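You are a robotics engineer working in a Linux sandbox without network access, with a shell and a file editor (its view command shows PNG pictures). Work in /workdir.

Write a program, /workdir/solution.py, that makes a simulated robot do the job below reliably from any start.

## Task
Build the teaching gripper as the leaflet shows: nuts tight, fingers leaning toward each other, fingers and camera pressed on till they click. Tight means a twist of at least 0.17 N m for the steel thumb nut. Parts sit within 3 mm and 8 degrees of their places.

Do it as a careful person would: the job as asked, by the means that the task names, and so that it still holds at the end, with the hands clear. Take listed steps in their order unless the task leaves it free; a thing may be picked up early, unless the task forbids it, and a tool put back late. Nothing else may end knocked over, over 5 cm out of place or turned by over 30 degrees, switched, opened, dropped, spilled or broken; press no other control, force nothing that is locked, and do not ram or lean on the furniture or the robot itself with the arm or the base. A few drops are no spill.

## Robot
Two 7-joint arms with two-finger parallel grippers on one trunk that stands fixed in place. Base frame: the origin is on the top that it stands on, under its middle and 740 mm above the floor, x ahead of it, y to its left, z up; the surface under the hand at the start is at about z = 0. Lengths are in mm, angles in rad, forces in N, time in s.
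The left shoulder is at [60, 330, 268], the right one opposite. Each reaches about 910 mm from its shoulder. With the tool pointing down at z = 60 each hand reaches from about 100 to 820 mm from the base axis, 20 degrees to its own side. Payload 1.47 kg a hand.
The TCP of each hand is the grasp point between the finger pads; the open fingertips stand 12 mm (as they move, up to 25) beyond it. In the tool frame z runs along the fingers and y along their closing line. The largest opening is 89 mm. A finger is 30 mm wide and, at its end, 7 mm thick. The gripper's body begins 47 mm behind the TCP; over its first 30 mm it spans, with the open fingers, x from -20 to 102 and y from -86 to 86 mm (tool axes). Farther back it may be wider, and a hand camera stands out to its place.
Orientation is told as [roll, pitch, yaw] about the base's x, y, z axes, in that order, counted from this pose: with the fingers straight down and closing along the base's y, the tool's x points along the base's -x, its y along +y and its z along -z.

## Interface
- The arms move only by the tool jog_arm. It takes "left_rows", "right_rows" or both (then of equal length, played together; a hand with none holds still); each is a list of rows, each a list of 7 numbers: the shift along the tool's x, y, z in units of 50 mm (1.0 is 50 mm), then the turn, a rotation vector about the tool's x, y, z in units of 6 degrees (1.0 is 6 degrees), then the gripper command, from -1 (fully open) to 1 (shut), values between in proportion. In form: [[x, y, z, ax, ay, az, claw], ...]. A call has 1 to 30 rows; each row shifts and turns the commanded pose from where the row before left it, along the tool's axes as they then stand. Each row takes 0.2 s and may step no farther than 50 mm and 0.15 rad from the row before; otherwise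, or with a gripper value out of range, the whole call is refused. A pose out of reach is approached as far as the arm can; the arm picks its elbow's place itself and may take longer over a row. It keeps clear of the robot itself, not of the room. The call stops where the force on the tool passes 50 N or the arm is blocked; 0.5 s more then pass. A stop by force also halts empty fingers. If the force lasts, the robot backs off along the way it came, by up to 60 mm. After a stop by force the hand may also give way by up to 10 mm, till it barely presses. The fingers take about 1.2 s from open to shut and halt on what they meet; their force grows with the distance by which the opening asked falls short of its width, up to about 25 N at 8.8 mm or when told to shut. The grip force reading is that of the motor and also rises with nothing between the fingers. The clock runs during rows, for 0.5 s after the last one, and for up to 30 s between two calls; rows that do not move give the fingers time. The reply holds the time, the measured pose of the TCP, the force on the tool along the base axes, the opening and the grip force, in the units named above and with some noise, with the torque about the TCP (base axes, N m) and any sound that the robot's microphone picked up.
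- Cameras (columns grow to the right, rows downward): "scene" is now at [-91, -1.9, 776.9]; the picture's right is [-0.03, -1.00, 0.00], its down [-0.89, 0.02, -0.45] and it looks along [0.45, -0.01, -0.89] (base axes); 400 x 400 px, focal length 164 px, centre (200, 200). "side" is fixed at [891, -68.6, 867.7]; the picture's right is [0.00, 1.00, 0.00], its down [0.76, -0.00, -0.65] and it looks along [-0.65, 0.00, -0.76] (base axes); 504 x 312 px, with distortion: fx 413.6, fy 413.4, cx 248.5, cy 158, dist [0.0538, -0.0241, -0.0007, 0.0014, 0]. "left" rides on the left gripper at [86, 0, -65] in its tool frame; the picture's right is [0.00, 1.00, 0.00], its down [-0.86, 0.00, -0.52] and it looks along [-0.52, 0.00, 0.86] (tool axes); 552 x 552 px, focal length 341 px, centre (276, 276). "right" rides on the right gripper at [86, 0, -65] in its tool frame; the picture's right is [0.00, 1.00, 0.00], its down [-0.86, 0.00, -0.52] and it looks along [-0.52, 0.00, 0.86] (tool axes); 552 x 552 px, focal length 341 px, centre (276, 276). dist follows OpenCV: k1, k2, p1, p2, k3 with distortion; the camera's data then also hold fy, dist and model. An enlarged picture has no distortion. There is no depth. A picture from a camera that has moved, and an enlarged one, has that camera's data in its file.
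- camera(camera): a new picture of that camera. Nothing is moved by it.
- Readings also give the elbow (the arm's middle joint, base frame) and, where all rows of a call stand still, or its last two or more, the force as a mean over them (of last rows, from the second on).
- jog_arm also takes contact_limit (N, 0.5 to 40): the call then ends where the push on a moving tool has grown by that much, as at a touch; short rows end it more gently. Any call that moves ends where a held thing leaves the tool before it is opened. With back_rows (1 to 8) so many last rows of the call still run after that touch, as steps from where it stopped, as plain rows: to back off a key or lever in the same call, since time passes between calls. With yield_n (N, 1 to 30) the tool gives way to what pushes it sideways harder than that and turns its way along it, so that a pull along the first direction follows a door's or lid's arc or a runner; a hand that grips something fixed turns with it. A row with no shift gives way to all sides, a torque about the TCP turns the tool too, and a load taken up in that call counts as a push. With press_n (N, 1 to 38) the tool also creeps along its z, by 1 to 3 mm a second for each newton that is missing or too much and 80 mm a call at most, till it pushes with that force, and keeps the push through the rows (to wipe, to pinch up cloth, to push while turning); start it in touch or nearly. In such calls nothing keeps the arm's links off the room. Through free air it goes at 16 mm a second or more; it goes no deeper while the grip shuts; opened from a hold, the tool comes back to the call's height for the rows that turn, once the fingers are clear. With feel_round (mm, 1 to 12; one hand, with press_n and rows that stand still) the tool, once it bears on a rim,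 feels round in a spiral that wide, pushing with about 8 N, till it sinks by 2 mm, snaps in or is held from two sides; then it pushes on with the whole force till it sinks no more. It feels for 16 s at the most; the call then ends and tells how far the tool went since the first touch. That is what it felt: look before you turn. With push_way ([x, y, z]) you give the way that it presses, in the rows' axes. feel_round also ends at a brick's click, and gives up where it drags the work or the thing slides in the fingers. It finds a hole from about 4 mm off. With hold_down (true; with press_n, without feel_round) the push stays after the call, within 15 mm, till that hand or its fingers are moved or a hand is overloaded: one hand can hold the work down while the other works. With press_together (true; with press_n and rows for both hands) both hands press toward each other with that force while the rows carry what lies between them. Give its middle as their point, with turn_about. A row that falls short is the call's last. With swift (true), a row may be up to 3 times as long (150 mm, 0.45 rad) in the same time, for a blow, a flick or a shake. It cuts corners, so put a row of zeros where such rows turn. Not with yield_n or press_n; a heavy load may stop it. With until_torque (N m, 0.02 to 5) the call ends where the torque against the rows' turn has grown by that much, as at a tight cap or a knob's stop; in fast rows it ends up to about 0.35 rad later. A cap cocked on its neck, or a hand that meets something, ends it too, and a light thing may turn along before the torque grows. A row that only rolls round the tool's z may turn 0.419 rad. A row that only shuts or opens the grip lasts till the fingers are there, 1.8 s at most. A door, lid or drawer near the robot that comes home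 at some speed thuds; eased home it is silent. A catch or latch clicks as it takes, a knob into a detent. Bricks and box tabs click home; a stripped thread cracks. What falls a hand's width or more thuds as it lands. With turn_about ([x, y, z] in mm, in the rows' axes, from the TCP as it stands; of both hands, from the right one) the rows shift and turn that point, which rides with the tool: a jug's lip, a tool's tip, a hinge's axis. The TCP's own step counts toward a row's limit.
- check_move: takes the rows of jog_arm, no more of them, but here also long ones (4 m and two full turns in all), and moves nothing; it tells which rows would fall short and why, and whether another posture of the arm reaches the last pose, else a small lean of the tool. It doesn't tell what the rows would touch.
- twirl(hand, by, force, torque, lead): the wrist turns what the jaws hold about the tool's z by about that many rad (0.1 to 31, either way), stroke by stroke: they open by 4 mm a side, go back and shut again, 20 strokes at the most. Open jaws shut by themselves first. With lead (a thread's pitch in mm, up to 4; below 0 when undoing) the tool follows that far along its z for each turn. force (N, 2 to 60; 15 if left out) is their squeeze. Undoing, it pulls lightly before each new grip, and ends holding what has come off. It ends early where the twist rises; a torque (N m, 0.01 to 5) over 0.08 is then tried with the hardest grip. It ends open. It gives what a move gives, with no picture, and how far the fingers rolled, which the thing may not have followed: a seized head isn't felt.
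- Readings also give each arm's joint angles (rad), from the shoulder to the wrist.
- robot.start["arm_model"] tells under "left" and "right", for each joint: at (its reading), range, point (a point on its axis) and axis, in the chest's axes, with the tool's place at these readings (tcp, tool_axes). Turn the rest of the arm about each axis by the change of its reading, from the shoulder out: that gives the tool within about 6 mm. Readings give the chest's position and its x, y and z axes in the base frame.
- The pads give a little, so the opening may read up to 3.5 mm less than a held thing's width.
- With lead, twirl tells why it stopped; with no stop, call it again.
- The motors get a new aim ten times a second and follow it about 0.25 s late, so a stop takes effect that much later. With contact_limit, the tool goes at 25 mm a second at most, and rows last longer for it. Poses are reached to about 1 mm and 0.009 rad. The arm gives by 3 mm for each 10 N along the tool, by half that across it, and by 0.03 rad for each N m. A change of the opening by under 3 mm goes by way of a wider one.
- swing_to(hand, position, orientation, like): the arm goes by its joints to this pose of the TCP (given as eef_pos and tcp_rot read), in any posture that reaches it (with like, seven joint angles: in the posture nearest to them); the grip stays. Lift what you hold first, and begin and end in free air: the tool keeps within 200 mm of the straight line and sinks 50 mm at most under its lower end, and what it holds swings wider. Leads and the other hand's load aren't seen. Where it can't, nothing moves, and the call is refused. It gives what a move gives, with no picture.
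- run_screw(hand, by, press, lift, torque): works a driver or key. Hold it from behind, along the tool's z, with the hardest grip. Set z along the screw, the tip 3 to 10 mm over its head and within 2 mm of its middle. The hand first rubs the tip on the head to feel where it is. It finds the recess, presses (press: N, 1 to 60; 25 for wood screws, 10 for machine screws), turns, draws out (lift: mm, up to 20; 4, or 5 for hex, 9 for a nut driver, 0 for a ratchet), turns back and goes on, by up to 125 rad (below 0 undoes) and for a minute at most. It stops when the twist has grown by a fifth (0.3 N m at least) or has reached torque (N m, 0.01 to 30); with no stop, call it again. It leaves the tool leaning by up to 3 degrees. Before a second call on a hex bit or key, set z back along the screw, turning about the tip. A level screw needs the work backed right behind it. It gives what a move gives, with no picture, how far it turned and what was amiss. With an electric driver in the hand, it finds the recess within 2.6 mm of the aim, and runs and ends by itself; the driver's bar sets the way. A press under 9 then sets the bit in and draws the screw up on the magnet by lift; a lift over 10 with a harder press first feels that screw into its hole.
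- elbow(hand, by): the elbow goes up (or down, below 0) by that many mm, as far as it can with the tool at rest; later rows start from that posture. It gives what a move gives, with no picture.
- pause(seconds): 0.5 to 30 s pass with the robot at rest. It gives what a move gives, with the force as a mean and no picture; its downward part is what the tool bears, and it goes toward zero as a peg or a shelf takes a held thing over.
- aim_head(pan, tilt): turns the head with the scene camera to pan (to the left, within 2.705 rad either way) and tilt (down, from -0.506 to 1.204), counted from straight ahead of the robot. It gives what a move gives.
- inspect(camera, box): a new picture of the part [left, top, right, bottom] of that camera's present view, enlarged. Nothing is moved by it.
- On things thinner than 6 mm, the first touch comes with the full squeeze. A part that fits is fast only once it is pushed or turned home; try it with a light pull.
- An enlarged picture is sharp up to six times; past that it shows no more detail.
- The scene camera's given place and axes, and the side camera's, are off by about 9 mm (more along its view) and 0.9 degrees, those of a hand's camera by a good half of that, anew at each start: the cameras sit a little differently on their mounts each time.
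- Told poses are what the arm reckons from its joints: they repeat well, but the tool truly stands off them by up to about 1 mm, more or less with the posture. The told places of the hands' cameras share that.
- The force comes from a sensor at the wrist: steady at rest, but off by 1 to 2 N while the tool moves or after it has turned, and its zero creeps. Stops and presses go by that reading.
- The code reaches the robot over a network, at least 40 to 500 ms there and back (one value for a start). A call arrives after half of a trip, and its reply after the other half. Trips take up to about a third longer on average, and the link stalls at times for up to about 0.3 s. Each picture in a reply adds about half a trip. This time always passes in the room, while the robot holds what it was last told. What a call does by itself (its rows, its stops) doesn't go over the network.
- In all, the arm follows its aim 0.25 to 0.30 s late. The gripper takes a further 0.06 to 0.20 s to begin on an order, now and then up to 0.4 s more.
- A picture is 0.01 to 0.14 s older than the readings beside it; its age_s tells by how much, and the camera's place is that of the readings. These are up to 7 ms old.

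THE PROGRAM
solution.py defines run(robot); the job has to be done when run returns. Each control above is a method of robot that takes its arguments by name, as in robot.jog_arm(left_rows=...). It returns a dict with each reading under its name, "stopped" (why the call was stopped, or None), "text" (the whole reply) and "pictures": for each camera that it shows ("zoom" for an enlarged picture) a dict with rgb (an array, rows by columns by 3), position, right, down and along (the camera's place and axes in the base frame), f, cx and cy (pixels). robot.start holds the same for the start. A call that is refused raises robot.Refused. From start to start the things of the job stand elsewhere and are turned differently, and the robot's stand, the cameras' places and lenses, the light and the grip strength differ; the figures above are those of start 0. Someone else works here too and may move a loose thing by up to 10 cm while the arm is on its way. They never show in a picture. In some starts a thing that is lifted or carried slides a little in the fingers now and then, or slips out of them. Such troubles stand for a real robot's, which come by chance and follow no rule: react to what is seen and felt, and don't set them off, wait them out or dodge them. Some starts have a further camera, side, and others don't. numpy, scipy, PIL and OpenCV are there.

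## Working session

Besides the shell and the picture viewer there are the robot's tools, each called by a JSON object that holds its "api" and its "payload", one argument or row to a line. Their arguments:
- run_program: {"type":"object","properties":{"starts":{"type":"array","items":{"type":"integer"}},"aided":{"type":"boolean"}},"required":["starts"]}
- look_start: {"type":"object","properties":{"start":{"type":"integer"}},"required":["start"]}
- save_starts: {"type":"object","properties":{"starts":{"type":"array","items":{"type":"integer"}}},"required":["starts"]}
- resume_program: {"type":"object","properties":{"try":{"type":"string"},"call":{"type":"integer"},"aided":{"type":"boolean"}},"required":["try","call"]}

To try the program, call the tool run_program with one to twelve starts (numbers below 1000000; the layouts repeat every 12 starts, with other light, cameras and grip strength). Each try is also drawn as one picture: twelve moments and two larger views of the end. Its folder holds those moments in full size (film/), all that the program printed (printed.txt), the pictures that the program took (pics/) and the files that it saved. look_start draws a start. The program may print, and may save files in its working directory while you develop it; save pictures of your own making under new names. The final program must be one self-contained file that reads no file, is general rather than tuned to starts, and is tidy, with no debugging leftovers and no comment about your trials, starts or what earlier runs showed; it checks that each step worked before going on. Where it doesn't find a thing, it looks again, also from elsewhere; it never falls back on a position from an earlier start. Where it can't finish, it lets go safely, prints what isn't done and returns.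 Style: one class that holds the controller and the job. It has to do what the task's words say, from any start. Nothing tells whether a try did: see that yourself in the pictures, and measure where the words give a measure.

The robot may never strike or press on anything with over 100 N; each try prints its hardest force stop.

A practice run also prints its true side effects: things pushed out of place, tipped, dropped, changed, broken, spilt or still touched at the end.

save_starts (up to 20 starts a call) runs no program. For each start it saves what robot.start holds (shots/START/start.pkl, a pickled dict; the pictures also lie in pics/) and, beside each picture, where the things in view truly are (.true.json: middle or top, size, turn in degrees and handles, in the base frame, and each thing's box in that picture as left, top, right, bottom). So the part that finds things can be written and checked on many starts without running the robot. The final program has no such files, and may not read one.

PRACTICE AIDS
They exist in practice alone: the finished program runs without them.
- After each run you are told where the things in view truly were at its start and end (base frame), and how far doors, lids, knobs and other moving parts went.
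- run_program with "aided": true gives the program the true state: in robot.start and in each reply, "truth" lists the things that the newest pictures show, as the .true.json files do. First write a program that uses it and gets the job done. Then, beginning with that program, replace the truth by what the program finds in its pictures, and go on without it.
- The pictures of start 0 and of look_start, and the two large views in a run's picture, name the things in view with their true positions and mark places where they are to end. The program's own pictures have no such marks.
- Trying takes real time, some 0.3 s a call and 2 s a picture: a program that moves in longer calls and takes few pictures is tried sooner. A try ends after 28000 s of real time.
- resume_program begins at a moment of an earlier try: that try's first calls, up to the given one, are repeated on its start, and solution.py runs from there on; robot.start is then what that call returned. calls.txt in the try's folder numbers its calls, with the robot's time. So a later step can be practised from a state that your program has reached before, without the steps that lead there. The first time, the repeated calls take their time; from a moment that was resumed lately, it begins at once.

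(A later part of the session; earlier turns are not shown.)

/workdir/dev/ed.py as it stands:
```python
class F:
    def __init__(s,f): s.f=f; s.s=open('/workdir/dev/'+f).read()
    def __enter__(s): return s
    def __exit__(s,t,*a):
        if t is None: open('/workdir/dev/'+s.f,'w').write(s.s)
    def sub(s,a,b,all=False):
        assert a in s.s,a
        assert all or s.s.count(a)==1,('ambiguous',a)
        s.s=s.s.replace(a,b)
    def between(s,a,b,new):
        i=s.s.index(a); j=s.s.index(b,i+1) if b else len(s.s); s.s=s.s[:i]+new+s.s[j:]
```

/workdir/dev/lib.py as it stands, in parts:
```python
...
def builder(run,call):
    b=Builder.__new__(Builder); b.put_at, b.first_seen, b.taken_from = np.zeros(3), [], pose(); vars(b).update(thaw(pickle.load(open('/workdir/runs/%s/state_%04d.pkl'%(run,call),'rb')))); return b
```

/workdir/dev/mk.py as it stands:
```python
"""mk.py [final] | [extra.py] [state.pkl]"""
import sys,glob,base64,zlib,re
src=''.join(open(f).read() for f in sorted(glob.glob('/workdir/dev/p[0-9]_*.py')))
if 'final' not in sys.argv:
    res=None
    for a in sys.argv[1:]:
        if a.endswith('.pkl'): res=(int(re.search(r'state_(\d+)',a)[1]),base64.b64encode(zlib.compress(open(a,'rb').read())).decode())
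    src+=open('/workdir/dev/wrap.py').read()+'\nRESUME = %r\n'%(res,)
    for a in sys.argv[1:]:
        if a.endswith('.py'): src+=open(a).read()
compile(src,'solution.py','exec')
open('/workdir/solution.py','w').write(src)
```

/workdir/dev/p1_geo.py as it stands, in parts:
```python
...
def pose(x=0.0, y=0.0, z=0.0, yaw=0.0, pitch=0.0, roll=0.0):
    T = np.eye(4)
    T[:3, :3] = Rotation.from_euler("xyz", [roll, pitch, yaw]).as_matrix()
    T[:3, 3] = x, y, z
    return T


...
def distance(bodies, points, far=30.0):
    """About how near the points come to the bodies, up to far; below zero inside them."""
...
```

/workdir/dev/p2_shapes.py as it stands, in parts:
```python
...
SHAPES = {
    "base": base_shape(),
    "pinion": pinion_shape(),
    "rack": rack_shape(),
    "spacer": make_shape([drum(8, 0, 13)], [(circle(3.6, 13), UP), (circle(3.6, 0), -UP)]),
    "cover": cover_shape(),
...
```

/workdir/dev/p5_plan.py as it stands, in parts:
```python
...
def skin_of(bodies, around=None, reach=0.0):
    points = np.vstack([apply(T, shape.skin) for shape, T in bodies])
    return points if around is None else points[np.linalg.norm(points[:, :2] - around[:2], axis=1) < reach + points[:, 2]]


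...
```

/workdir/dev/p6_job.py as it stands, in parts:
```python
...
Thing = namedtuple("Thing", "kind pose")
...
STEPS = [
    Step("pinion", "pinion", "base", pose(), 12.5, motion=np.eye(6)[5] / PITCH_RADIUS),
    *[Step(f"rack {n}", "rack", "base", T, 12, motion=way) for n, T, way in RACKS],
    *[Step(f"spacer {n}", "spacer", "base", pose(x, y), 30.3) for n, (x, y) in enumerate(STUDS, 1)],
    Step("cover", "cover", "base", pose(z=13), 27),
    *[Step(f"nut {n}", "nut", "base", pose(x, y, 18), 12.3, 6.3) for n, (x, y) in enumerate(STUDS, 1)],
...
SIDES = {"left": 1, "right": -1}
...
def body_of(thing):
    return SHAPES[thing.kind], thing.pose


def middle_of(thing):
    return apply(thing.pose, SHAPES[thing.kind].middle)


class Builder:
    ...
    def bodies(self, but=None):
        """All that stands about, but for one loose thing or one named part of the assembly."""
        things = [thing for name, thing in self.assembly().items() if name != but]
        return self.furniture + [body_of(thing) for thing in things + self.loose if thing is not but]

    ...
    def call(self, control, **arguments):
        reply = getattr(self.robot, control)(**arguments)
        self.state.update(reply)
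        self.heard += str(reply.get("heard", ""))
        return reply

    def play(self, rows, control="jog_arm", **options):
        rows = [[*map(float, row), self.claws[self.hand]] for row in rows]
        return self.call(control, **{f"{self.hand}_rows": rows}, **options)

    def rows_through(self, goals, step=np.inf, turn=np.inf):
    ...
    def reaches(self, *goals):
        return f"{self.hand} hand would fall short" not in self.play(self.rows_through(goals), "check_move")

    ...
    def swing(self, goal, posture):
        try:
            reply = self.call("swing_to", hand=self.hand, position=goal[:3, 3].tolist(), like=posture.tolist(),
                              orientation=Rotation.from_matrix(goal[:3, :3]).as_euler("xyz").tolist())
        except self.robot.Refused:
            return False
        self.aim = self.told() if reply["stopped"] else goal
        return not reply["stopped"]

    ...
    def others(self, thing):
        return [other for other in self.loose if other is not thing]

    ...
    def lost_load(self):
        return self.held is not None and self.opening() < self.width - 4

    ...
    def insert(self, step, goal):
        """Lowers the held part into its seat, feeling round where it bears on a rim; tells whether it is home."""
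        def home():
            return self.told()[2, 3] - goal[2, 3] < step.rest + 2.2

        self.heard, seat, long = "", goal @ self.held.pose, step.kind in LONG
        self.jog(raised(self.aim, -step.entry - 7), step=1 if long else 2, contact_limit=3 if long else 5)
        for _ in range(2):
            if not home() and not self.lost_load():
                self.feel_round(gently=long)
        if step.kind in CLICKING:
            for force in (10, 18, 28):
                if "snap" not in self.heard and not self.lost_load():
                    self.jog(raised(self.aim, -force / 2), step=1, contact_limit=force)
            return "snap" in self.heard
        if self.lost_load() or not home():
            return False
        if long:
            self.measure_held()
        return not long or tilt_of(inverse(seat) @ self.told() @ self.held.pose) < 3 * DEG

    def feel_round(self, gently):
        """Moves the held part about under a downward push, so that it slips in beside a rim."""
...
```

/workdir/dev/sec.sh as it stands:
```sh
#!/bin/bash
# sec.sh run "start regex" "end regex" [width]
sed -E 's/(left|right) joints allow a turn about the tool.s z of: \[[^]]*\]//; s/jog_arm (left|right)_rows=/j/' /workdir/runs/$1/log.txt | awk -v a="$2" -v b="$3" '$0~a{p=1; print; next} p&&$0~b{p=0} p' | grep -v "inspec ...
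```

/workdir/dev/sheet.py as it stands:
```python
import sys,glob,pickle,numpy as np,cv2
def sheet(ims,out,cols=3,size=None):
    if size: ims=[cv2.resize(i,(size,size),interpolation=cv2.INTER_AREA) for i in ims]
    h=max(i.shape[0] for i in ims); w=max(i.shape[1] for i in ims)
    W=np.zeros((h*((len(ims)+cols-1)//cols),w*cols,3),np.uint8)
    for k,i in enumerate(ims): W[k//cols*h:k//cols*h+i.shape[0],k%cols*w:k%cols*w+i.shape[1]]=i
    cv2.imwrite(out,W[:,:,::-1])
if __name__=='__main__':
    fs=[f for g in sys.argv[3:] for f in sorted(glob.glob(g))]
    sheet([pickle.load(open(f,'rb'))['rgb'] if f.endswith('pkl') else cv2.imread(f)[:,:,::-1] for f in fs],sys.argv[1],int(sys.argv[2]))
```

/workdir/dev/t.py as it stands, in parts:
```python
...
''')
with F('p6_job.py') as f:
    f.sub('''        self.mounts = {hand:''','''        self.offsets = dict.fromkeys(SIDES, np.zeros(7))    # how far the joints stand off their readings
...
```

```bash
cd /workdir/dev; cat > mv.py <<'E'
import ast,glob,sys,numpy as np,re
for d in sorted(glob.glob('/workdir/runs/'+sys.argv[1])):
    try: L=open(d+'/truth.txt').read().splitlines()
    except: continue
    prev=None
    for l in L:
        n,r=l.split(' ',1); t=ast.literal_eval(r)
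        if prev and len(prev)==len(t):
            a=[x for x in prev if not any(x[0]==y[0] and np.linalg.norm(np.subtract(x[1],y[1]))<3 for y in t)]
            b=[y for y in t if not any(x[0]==y[0] and np.linalg.norm(np.subtract(x[1],y[1]))<3 for x in prev)]
            for x in a:
                for y in b:
                    if x[0]==y[0] and x[1][2]==y[1][2] and x[1][2]<40 and not x[3] and not y[3] and np.linalg.norm(np.subtract(x[1],y[1]))>15:
                        o=min(np.linalg.norm(np.subtract(y[1],z[1])[:2]) for z in t if z is not y)
                        print(d[-11:],n,x[0],x[1],y[1],round(np.linalg.norm(np.subtract(x[1],y[1]))),'turn',y[2]-x[2],'nearest',round(o))
        prev=t
E
python mv.py '01[1-9]*' | head -50
```

```text
011_start15 85 toothed rack [365.0, 263.0, 20.0] [433.0, 228.0, 20.0] 76 turn 9.0 nearest 79
011_start15 230 steel thumb nut [237.0, -267.0, 8.0] [260.0, -260.0, 8.0] 24 turn 2.0 nearest 68
011_start16 276 steel thumb nut [140.0, -239.0, 8.0] [181.0, -213.0, 8.0] 49 turn 2.0 nearest 76
011_start16 277 steel thumb nut [181.0, -213.0, 8.0] [215.0, -192.0, 8.0] 40 turn 1.0 nearest 96
011_start23 307 steel thumb nut [318.0, -386.0, 8.0] [290.0, -338.0, 8.0] 56 turn -3.0 nearest 245
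012_start15 413 steel thumb nut [237.0, -267.0, 8.0] [189.0, -271.0, 8.0] 48 turn 0.0 nearest 132
012_start17 150 spacer [322.0, -229.0, 7.0] [325.0, -159.0, 7.0] 70 turn 5.0 nearest 49
012_start17 151 spacer [325.0, -159.0, 7.0] [326.0, -138.0, 7.0] 21 turn 0.0 nearest 57
012_start21 48 brass pinion [160.0, 59.0, 6.0] [110.0, 81.0, 6.0] 55 turn 8.0 nearest 119
012_start21 163 toothed rack [151.0, 246.0, 20.0] [177.0, 251.0, 20.0] 26 turn -4.0 nearest 154
014_start17 130 toothed rack [143.0, 227.0, 20.0] [190.0, 219.0, 20.0] 48 turn 28.0 nearest 97
014_start17 224 spacer [322.0, -229.0, 7.0] [329.0, -272.0, 7.0] 44 turn -6.0 nearest 64
014_start24 353 toothed rack [345.0, 390.0, 20.0] [376.0, 342.0, 20.0] 57 turn 4.0 nearest 77
014_start24 652 toothed rack [345.0, 389.0, 20.0] [378.0, 384.0, 20.0] 33 turn -27.0 nearest 114
014_start26 384 spacer [271.0, -131.0, 7.0] [318.0, -219.0, 7.0] 100 turn 7.0 nearest 72
016_start39 237 spacer [176.0, -126.0, 7.0] [174.0, -187.0, 7.0] 61 turn 2.0 nearest 84
016_start39 238 spacer [174.0, -187.0, 7.0] [173.0, -213.0, 7.0] 26 turn -2.0 nearest 79
016_start39 732 steel thumb nut [277.0, -326.0, 8.0] [297.0, -314.0, 8.0] 23 turn -26.0 nearest 34
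016_start39 904 steel thumb nut [297.0, -314.0, 8.0] [344.0, -404.0, 8.0] 102 turn -34.0 nearest 80
017_start40 411 steel thumb nut [250.0, -262.0, 8.0] [291.0, -213.0, 8.0] 64 turn 1.0 nearest 72
017_start40 412 steel thumb nut [291.0, -213.0, 8.0] [306.0, -194.0, 8.0] 24 turn 1.0 nearest 75
017_start44 74 brass pinion [295.0, 75.0, 6.0] [342.0, 88.0, 6.0] 49 turn 0.0 nearest 74
017_start44 75 brass pinion [342.0, 88.0, 6.0] [369.0, 95.0, 6.0] 28 turn -1.0 nearest 57
017_start45 351 steel thumb nut [191.0, -343.0, 8.0] [218.0, -390.0, 8.0] 54 turn 11.0 nearest 95
017_start51 255 spacer [308.0, -168.0, 7.0] [364.0, -127.0, 7.0] 69 turn -3.0 nearest 35
019_start52 79 brass pinion [223.0, 102.0, 6.0] [238.0, 152.0, 6.0] 52 turn 1.0 nearest 115
019_start54 103 toothed rack [289.0, 293.0, 20.0] [360.0, 284.0, 20.0] 72 turn 11.0 nearest 138
019_start56 83 brass pinion [295.0, 75.0, 6.0] [236.0, 123.0, 6.0] 76 turn 7.0 nearest 60
019_start56 84 brass pinion [236.0, 123.0, 6.0] [221.0, 135.0, 6.0] 19 turn 0.0 nearest 65
019_start60 508 rubber tip [210.0, 5.0, 12.0] [206.0, 72.0, 12.0] 67 turn 42.0 nearest 81
019_start62 82 brass pinion [277.0, 185.0, 6.0] [341.0, 167.0, 6.0] 66 turn 0.0 nearest 57
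019_start63 305 steel thumb nut [181.0, -293.0, 8.0] [112.0, -348.0, 8.0] 88 turn -1.0 nearest 149
```

```bash
cd /workdir/dev; cat > t_move.py <<'E'
from lib import *
import time,re
rng=np.random.default_rng(int(sys.argv[1]))
S=[]
for d in sorted(glob.glob('/workdir/runs/017*'))+['/workdir/runs/019_start46']:
    if d.endswith('017_start46'): continue
    seen=set()
    for f in sorted(glob.glob(d+'/state_*.pkl')):
        c=int(f[-8:-4]); b=builder(d.split('/')[-1],c)
        n=len(b.built)
        if n<len(STEPS) and n not in seen: seen.add(n); S.append((d.split('/')[-1],c,n))
print(len(S),flush=True)
total=0
for it in range(int(sys.argv[2])):
    run,c,n=S[rng.integers(len(S))]; b=builder(run,c); step=STEPS[n]
    for a in b.arms.values(): a.barred.clear()
    things=sorted((t for t in b.loose if t.kind==step.kind),key=b.urgency,reverse=True)
    if not things: continue
    th=things[0]; b.loose=b.others(th)
    soft=skin_of(b.bodies()[3:])
    for _ in range(30):
        a=rng.uniform(0,2*np.pi); r=rng.uniform(50,100); w=rng.normal()*.2
        path=[pose(s*r*np.cos(a),s*r*np.sin(a))@th.pose@pose(yaw=s*w) for s in (.5,.75,1)]
        if min(distance([(SHAPES[th.kind],T)],soft) for T in path)>8: break
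    else: continue
    new=Thing(th.kind,path[-1]); total+=1
    hard=distance([body_of(new)],skin_of(b.bodies()[:3]),200); m=middle_of(new)
    col=np.hypot(m[0]-60,abs(m[1])-330); pole=np.hypot(*m[:2])
    if col>150 and pole>150 and distance([body_of(new)],soft,100)>25 and m[0]<520: continue
    b.loose.append(new); t=time.time()
    plan,direct=b.plan(new,step,SIDES)
    print(total,run,c,step.name,m.round(),'col %.0f pole %.0f soft %.0f'%(col,pole,distance([body_of(new)],soft,100)),'NOPLAN' if plan is None else '%s %s %.1f'%(direct,plan.hand,plan.cost),'%.0fs'%(time.time()-t),flush=True)
E
nohup python t_move.py 1 500 > move1.txt 2>&1 &
sleep 60; cat move1.txt
```

```text
204
2 017_start47 102 rack 2 [138. 347.  20.] col 80 pole 373 soft 100 True left 8.6 4s
5 017_start41 387 nut 1 [ 141. -358.    8.] col 85 pole 384 soft 93 True right 6.9 9s
7 017_start40 571 finger 1 [429. 158.  34.] col 407 pole 457 soft 14 True left 1.5 2s
8 017_start43 208 spacer 4 [  42. -125.    6.] col 206 pole 132 soft 99 True right 4.2 8s
10 017_start50 550 tip 1 [248.  40.  11.] col 346 pole 251 soft 18 True left 2.1 1s
12 017_start51 175 spacer 2 [ 159. -217.    6.] col 150 pole 269 soft 59 True right 5.0 10s
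13 017_start45 344 nut 3 [ 135. -412.    8.] col 111 pole 434 soft 100 True right 4.1 5s
14 017_start42 376 nut 2 [ 328. -256.    8.] col 278 pole 416 soft 15 True right 1.4 3s
18 017_start42 376 nut 2 [ 320. -257.    8.] col 270 pole 410 soft 24 True right 1.5 3s
19 017_start40 250 spacer 4 [420.  25.   6.] col 472 pole 421 soft 16 True left 3.4 10s
```

```bash
cd /workdir/dev; ./sec.sh 019_start59 ">centre_fingers" "zzzz" 200 | head -30; tail -1 ../runs/019_start59/truth.txt | cut -c1-1200
```

```text
>centre_fingers
#586 j18 t2065 [330.6, -36.6, 226.0] [   0.    -0.1 -179.9] F[0.09, -0.62, -0.11] M[0.07, 0.06, -0.01] op 49.9 gf 0.1 
truth [('pinion', [330.0, -1.0, 51.0], -171.0, 0), ('rack', [317.0, -14.0, 65.0], -90.0, 0), ('cover', [330.0, 1.0, 60.0], 90.0, 0), ('tip', [330.0, -36.0, 133.0], 90.0, 0), ('finger', [329.0, -46.0, 
FIT113 sight tip Fit([329.4 -37.0 120.7 0.0 0.0 0.2] sc 0.98 seen 1.00 n 122) moved [-0.66  0.86 -0.29] [0.03 0.05 0.23]
#589 j19 t2072 [330.7, 36.3, 226.0] [ -0.1   0.1 179.9] F[0.08, -0.47, 0.12] M[0.09, 0.03, -0.01] op 49.9 gf 0.0 
truth [('pinion', [330.0, -1.0, 51.0], -171.0, 0), ('rack', [343.0, 12.0, 65.0], 90.0, 0), ('cover', [330.0, 1.0, 60.0], 90.0, 0), ('tip', [329.0, 36.0, 133.0], 90.0, 0), ('finger', [330.0, 44.0, 105.
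FIT114 sight tip Fit([328.8 35.1 120.9 0.0 -0.0 179.5] sc 0.98 seen 0.89 n 107) moved [-1.3  -1.06 -0.04] [ 0.    0.02 -0.51]
<centre_fingers True 
#592 j30 t2080 [169.3, 710.8, 330.6] [ -0.1  -0.1 130.1] F[-0.52, -0.35, 0.19] M[0.1, 0.01, -0.01] op 49.9 gf 0.0 
#593 j5 t2082 [169.4, 710.8, 330.7] [ -0.1  -0.1 130.1] F[-0.05, -0.52, 0.22] M[0.08, -0.04, -0.01] op 49.9 gf 0.0 
#594 elbow by=37.41925287137633 t2084 [169.5, 710.9, 330.5] [ -0.1  -0.1 130.1] F[0.3, -0.2, -0.1] M[0.04, 0.05, -0.01] op 49.9 gf 0.1 
<build () cpu 211
594 [('brass pinion', [330.0, -1.0, 51.0], -171.0, 0), ('toothed rack', [343.0, 12.0, 65.0], 90.0, 0), ('toothed rack', [317.0, -14.0, 65.0], -90.0, 0), ('spacer', [303.0, -93.0, 51.0], 103.0, 0), ('spacer', [303.0, 93.0, 51.0], -73.0, 0), ('spacer', [357.0, 93.0, 51.0], 75.0, 0), ('spacer', [357.0, -93.0, 51.0], -112.0, 0), ('slotted cover', [330.0, 1.0, 60.0], 90.0, 0), ('rubber tip', [329.0, 36.0, 133.0], 90.0, 0), ('rubber tip', [330.0, -36.0, 133.0], 90.0, 0), ('steel thumb nut', [303.0, 93.0, 71.0], -84.0, 0), ('steel thumb nut', [303.0, -93.0, 71.0], -78.0, 0), ('steel thumb nut', [357.0, -93.0, 71.0], -33.0, 0), ('steel thumb nut', [357.0, 93.0, 71.0], -38.0, 0), ('gripper finger', [329.0, -46.0, 105.0], -90.0, 0), ('gripper finger', [330.0, 44.0, 105.0], 90.0, 0)]
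```

```bash
cd /workdir/dev; mkdir -p old5; cp p?_*.py wrap.py old5/; cat wrap.py | head -120; cat move1.txt | grep -c .; grep "NOPLAN\|False" move1.txt
```

```text
# ================= dev wrapper =================
import warnings as _w; _w.filterwarnings("ignore", "Gimbal")
import pickle as _pk, time as _tm, traceback as _tb, base64 as _b64, zlib as _zl, re as _re, sys as _sys
np.set_printoptions(precision=2, suppress=True, linewidth=220)
_LOG = []
_N = {"call": 0, "fit": 0, "depth": 0}
def _log(*a):
    with open("log.txt", "a") as f:
        print("  " * _N["depth"] + " ".join(map(str, a)), file=f)
def _show(T):
    return "[" + " ".join("%.1f" % v for v in np.r_[T[:3, 3], Rotation.from_matrix(T[:3, :3]).as_euler("xyz") / DEG]) + "]"
def _fmt(v):
    if isinstance(v, np.ndarray) and v.shape == (4, 4): return _show(v)
    if isinstance(v, np.ndarray): return str(v) if v.size < 10 else "arr"
    if isinstance(v, View): return "view"
    if isinstance(v, Shape): return _name(v)
    if isinstance(v, Plan): return "Plan(%.1f %s g%s w%.0f pick%s place%s)" % (v.cost, v.hand, _show(v.grasp.pose), v.grasp.width, _show(v.pick), _show(v.place))
    if isinstance(v, Step): return v.name
    if isinstance(v, Fit): return "Fit(%s sc %.2f seen %.2f n %d)" % (_show(v.pose), v.score, v.seen, v.count)
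    if isinstance(v, (tuple, list)): return "(" + ", ".join(map(_fmt, v)) + ")" if len(v) < 8 else "list%d" % len(v)
    if isinstance(v, dict): return "{" + ",".join(map(str, v)) + "}"
    if isinstance(v, float): return "%.2f" % v
    return str(v)[:60]
def _name(shape):
    return next((k for k, s in {**SHAPES, "POLE": POLE, "COLUMN": COLUMN}.items() if s is shape), "other")
class _Proxy:
    def __init__(self, robot):
        self._r = robot; self.start = robot.start; self.Refused = robot.Refused; self.b = None
    def __getattr__(self, name):
        def f(**kw):
            _N["call"] += 1
            short = {k: (len(v) if k.endswith("rows") else np.round(v, 2).tolist() if isinstance(v, list) else v) for k, v in kw.items() if k not in ("position", "orientation", "hand")}
            if name == "jog_arm" and "HOOK" in globals(): kw = HOOK(self.b, kw)
            try:
                r = getattr(self._r, name)(**kw)
            except self._r.Refused as e:
                _log("#%d" % _N["call"], name, short, "REFUSED", e); raise
            h = self.b.hand
            if name == "check_move":
                if h + " hand would fall short" in r: _log("#%d" % _N["call"], "SHORT of", short, r["text"][:260])
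                return r
            line = ""
            if h + "_eef_pos" in r:
                line = "t%.0f %s %s F%s M%s op %.1f gf %.1f" % (r["time"], r[h + "_eef_pos"], (np.array(r[h + "_tcp_rot"]) / DEG).round(1), r.get(h + "_mean force", r[h + "_wrist_force"]), r[h + "_moment"], r[h + "_opening"], r[h + "_grasp_force"])
                extra = [l for l in r["text"].split("\n") if l and not _re.match(r"(time|left_|right_|chest |head pan|left joints allow|right joints allow|stopped)", l)]
                line += " " + " | ".join(extra) + ("  STOP:" + _re.sub(r"; the commanded pose.*|stopped in |\(\w+ hand\)", "", str(r["stopped"])).replace("the force on the tool changed by as much as was asked", "touch") if r["stopped"] else "")
            _log("#%d" % _N["call"], name, " ".join("%s=%s" % kv for kv in short.items()), line)
            if r.get("truth"):
                with open("truth.txt", "a") as f: print(_N["call"], [(t["name"], t.get("centre"), t.get("yaw"), t.get("tilt")) for t in r["truth"]], file=f)
            if r.get("truth") and name in ("inspect",) and kw["camera"] != "scene":
                _log("     truth", [(t["name"].split()[-1], t.get("centre"), t.get("yaw"), t.get("tilt")) for t in r["truth"] if "centre" in t and np.linalg.norm(np.array(t["centre"][:2]) - self.b.told()[:2, 3]) < 45])
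            return r
        return f
_QUIET = set("told opening joints assembly bodies own_bodies seat call play jog look looking_at room_along ways_up is_at lost_load others missing swing nearest viewpoints set_opening use sight rows_through reaches route urgency fits_at free_spot raise_elbow note feel_round height force camera fixed_bodies".split())
def _trace(name, fn):
    def g(self, *a, **k):
        if name in ("do_step", "search") or name in globals().get("SAVE_AT", ()):
            with open("state_%04d.pkl" % _N["call"], "wb") as f: _pk.dump(_freeze({k: v for k, v in vars(self).items() if k not in ("robot", "state")}), f)
        _log(">" + name, *map(_fmt, a), *["%s=%s" % (x, _fmt(y)) for x, y in k.items()])
        _N["depth"] += 1; t = _tm.process_time()
        try: r = fn(self, *a, **k)
        finally: _N["depth"] -= 1
        t = _tm.process_time() - t
        if not (name in ("travel", "park", "still_holds") and r) and (r is not None or t > 3): _log("<" + name, _fmt(r), "cpu %.0f" % t if t > 3 else "")
        if name == "travel" and r:
            q = best_posture(self.arms[self.hand], self.aim)[0]
            if q is None or np.abs(q - self.joints())[3:].max() > 0.5: _log("POSTURE", self.joints(), q)
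        if name in ("survey", "prepare", "search"): _log("LOOSE", [(t.kind, *middle_of(t)[:2].round().astype(int).tolist()) for t in self.loose])
        return r
    return g
def _freeze(v):
    if isinstance(v, Shape): return ("@shape", next(k for k, s in {**SHAPES, "POLE": POLE, "COLUMN": COLUMN}.items() if s is v))
    if isinstance(v, tuple) and hasattr(v, "_fields"): return ("@nt", type(v).__name__, [_freeze(x) for x in v])
    if isinstance(v, (list, tuple)): return ("@" + type(v).__name__, [_freeze(x) for x in v])
    if isinstance(v, dict): return {k: np.zeros((len(x), 1)) if k == "rgb" else _freeze(x) for k, x in v.items()}
    return v
def _thaw(v):
    if isinstance(v, tuple):
        if v[0] == "@shape": return {**SHAPES, "POLE": POLE, "COLUMN": COLUMN}[v[1]]
        if v[0] == "@nt": return globals()[v[1]](*map(_thaw, v[2]))
        return (list if v[0] == "@list" else tuple)(map(_thaw, v[1]))
    if isinstance(v, dict): return {k: _thaw(x) for k, x in v.items()}
    return v
for _k, _f in list(vars(Builder).items()):
    if callable(_f) and not _k.startswith("_") and _k not in _QUIET: setattr(Builder, _k, _trace(_k, _f))
_fit_pose = fit_pose
def fit_pose(shape, T, views, spread, reach, others=(), expected=None):
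    fit = _fit_pose(shape, T, views, spread, reach, others, expected)
    fr = _sys._getframe(1)
    while fr.f_code.co_name.startswith("<"): fr = fr.f_back
    who = fr.f_code.co_name
    if "self" in fr.f_locals and who not in ("review", "find_leaflet", "sight"): _save(who, shape, T, views, others, fit)
    return fit
def _pack(v): return dict(png=cv2.imencode(".png", v.rgb)[1], camera=v.camera, f=v.f, centre=v.centre, at=v.hand[0][1] if v.hand else None)
def _wrapfit(name, unpack):
    fn = globals()[name]
    def g(*a):
        t = _tm.process_time(); fit = fn(*a)
        kind, T, views, others = unpack(*a)
        if name == "find_tumbled": _log("CANDS", _fmt(fit))
        _save(name, SHAPES[kind], T, views, others, (fit[0] if fit else Fit(T, 0, 0, 0, 0)) if isinstance(fit, list) else fit)
        if _tm.process_time() - t > 5: _log("cpu", round(_tm.process_time() - t))
        return fit
    globals()[name] = g
_wrapfit("held_fit", lambda k, T, p, v: (k, T, [v], []))
_wrapfit("any_way_up", lambda *a: a)
_wrapfit("find_tumbled", lambda k, v, f, b, p: (k, pose(*p), v, f + b))
_sight = Builder.sight
def _sighted(self, step, view=None, height=0.0):
    view = view or self.look(at=apply(self.seat(step), SHAPES[step.kind].middle), size=2 * radius_of(SHAPES[step.kind]) + 60)
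    T = raised(self.seat(step, 0), height); fit = _sight(self, step, view, height)
    _save("sight", SHAPES[step.kind], T, [view], self.bodies(but=step.name), fit or Fit(T, 0, 0, 0, 0))
    return fit
Builder.sight = _sighted
def _save(who, shape, T, views, others, fit):
        b = _N["b"]; _N["fit"] += 1
        d = difference(fit.pose, T)
        _log("FIT%d" % _N["fit"], who, _name(shape), _fmt(fit), "moved", d[:3], d[3:] / DEG)
17
```

```bash
cd /workdir/dev; python - <<'E'
from ed import F
with F('p6_job.py') as f:
    f.sub('''        reply = getattr(self.robot, control)(**arguments)
        self.state.update(reply)''','''        """Works a control and takes in its readings. A call that is refused counts as stopped."""
        try:
            reply = getattr(self.robot, control)(**arguments)
        except self.robot.Refused:
            return {"stopped": "refused"}
        self.state.update(reply)''')
    f.sub('''        return f"{self.hand} hand would fall short" not in self.play(self.rows_through(goals), "check_move")''',
'''        reply = self.play(self.rows_through(goals), "check_move")
        return not reply.get("stopped") and f"{self.hand} hand would fall short" not in reply''')
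    f.sub('''        try:
            reply = self.call("swing_to", hand=self.hand, position=goal[:3, 3].tolist(), like=posture.tolist(),
                              orientation=Rotation.from_matrix(goal[:3, :3]).as_euler("xyz").tolist())
        except self.robot.Refused:
            return False
''','''        reply = self.call("swing_to", hand=self.hand, position=goal[:3, 3].tolist(), like=posture.tolist(),
                          orientation=Rotation.from_matrix(goal[:3, :3]).as_euler("xyz").tolist())
''')
    f.sub('''        for _ in range(2):
            if not home() and not self.lost_load():
                self.feel_round(gently=long)''','''        for gently in (True, long, long):
            if not home() and not self.lost_load():
                self.feel_round(gently)''')
E
python mk.py
```

```text
(no output)
```

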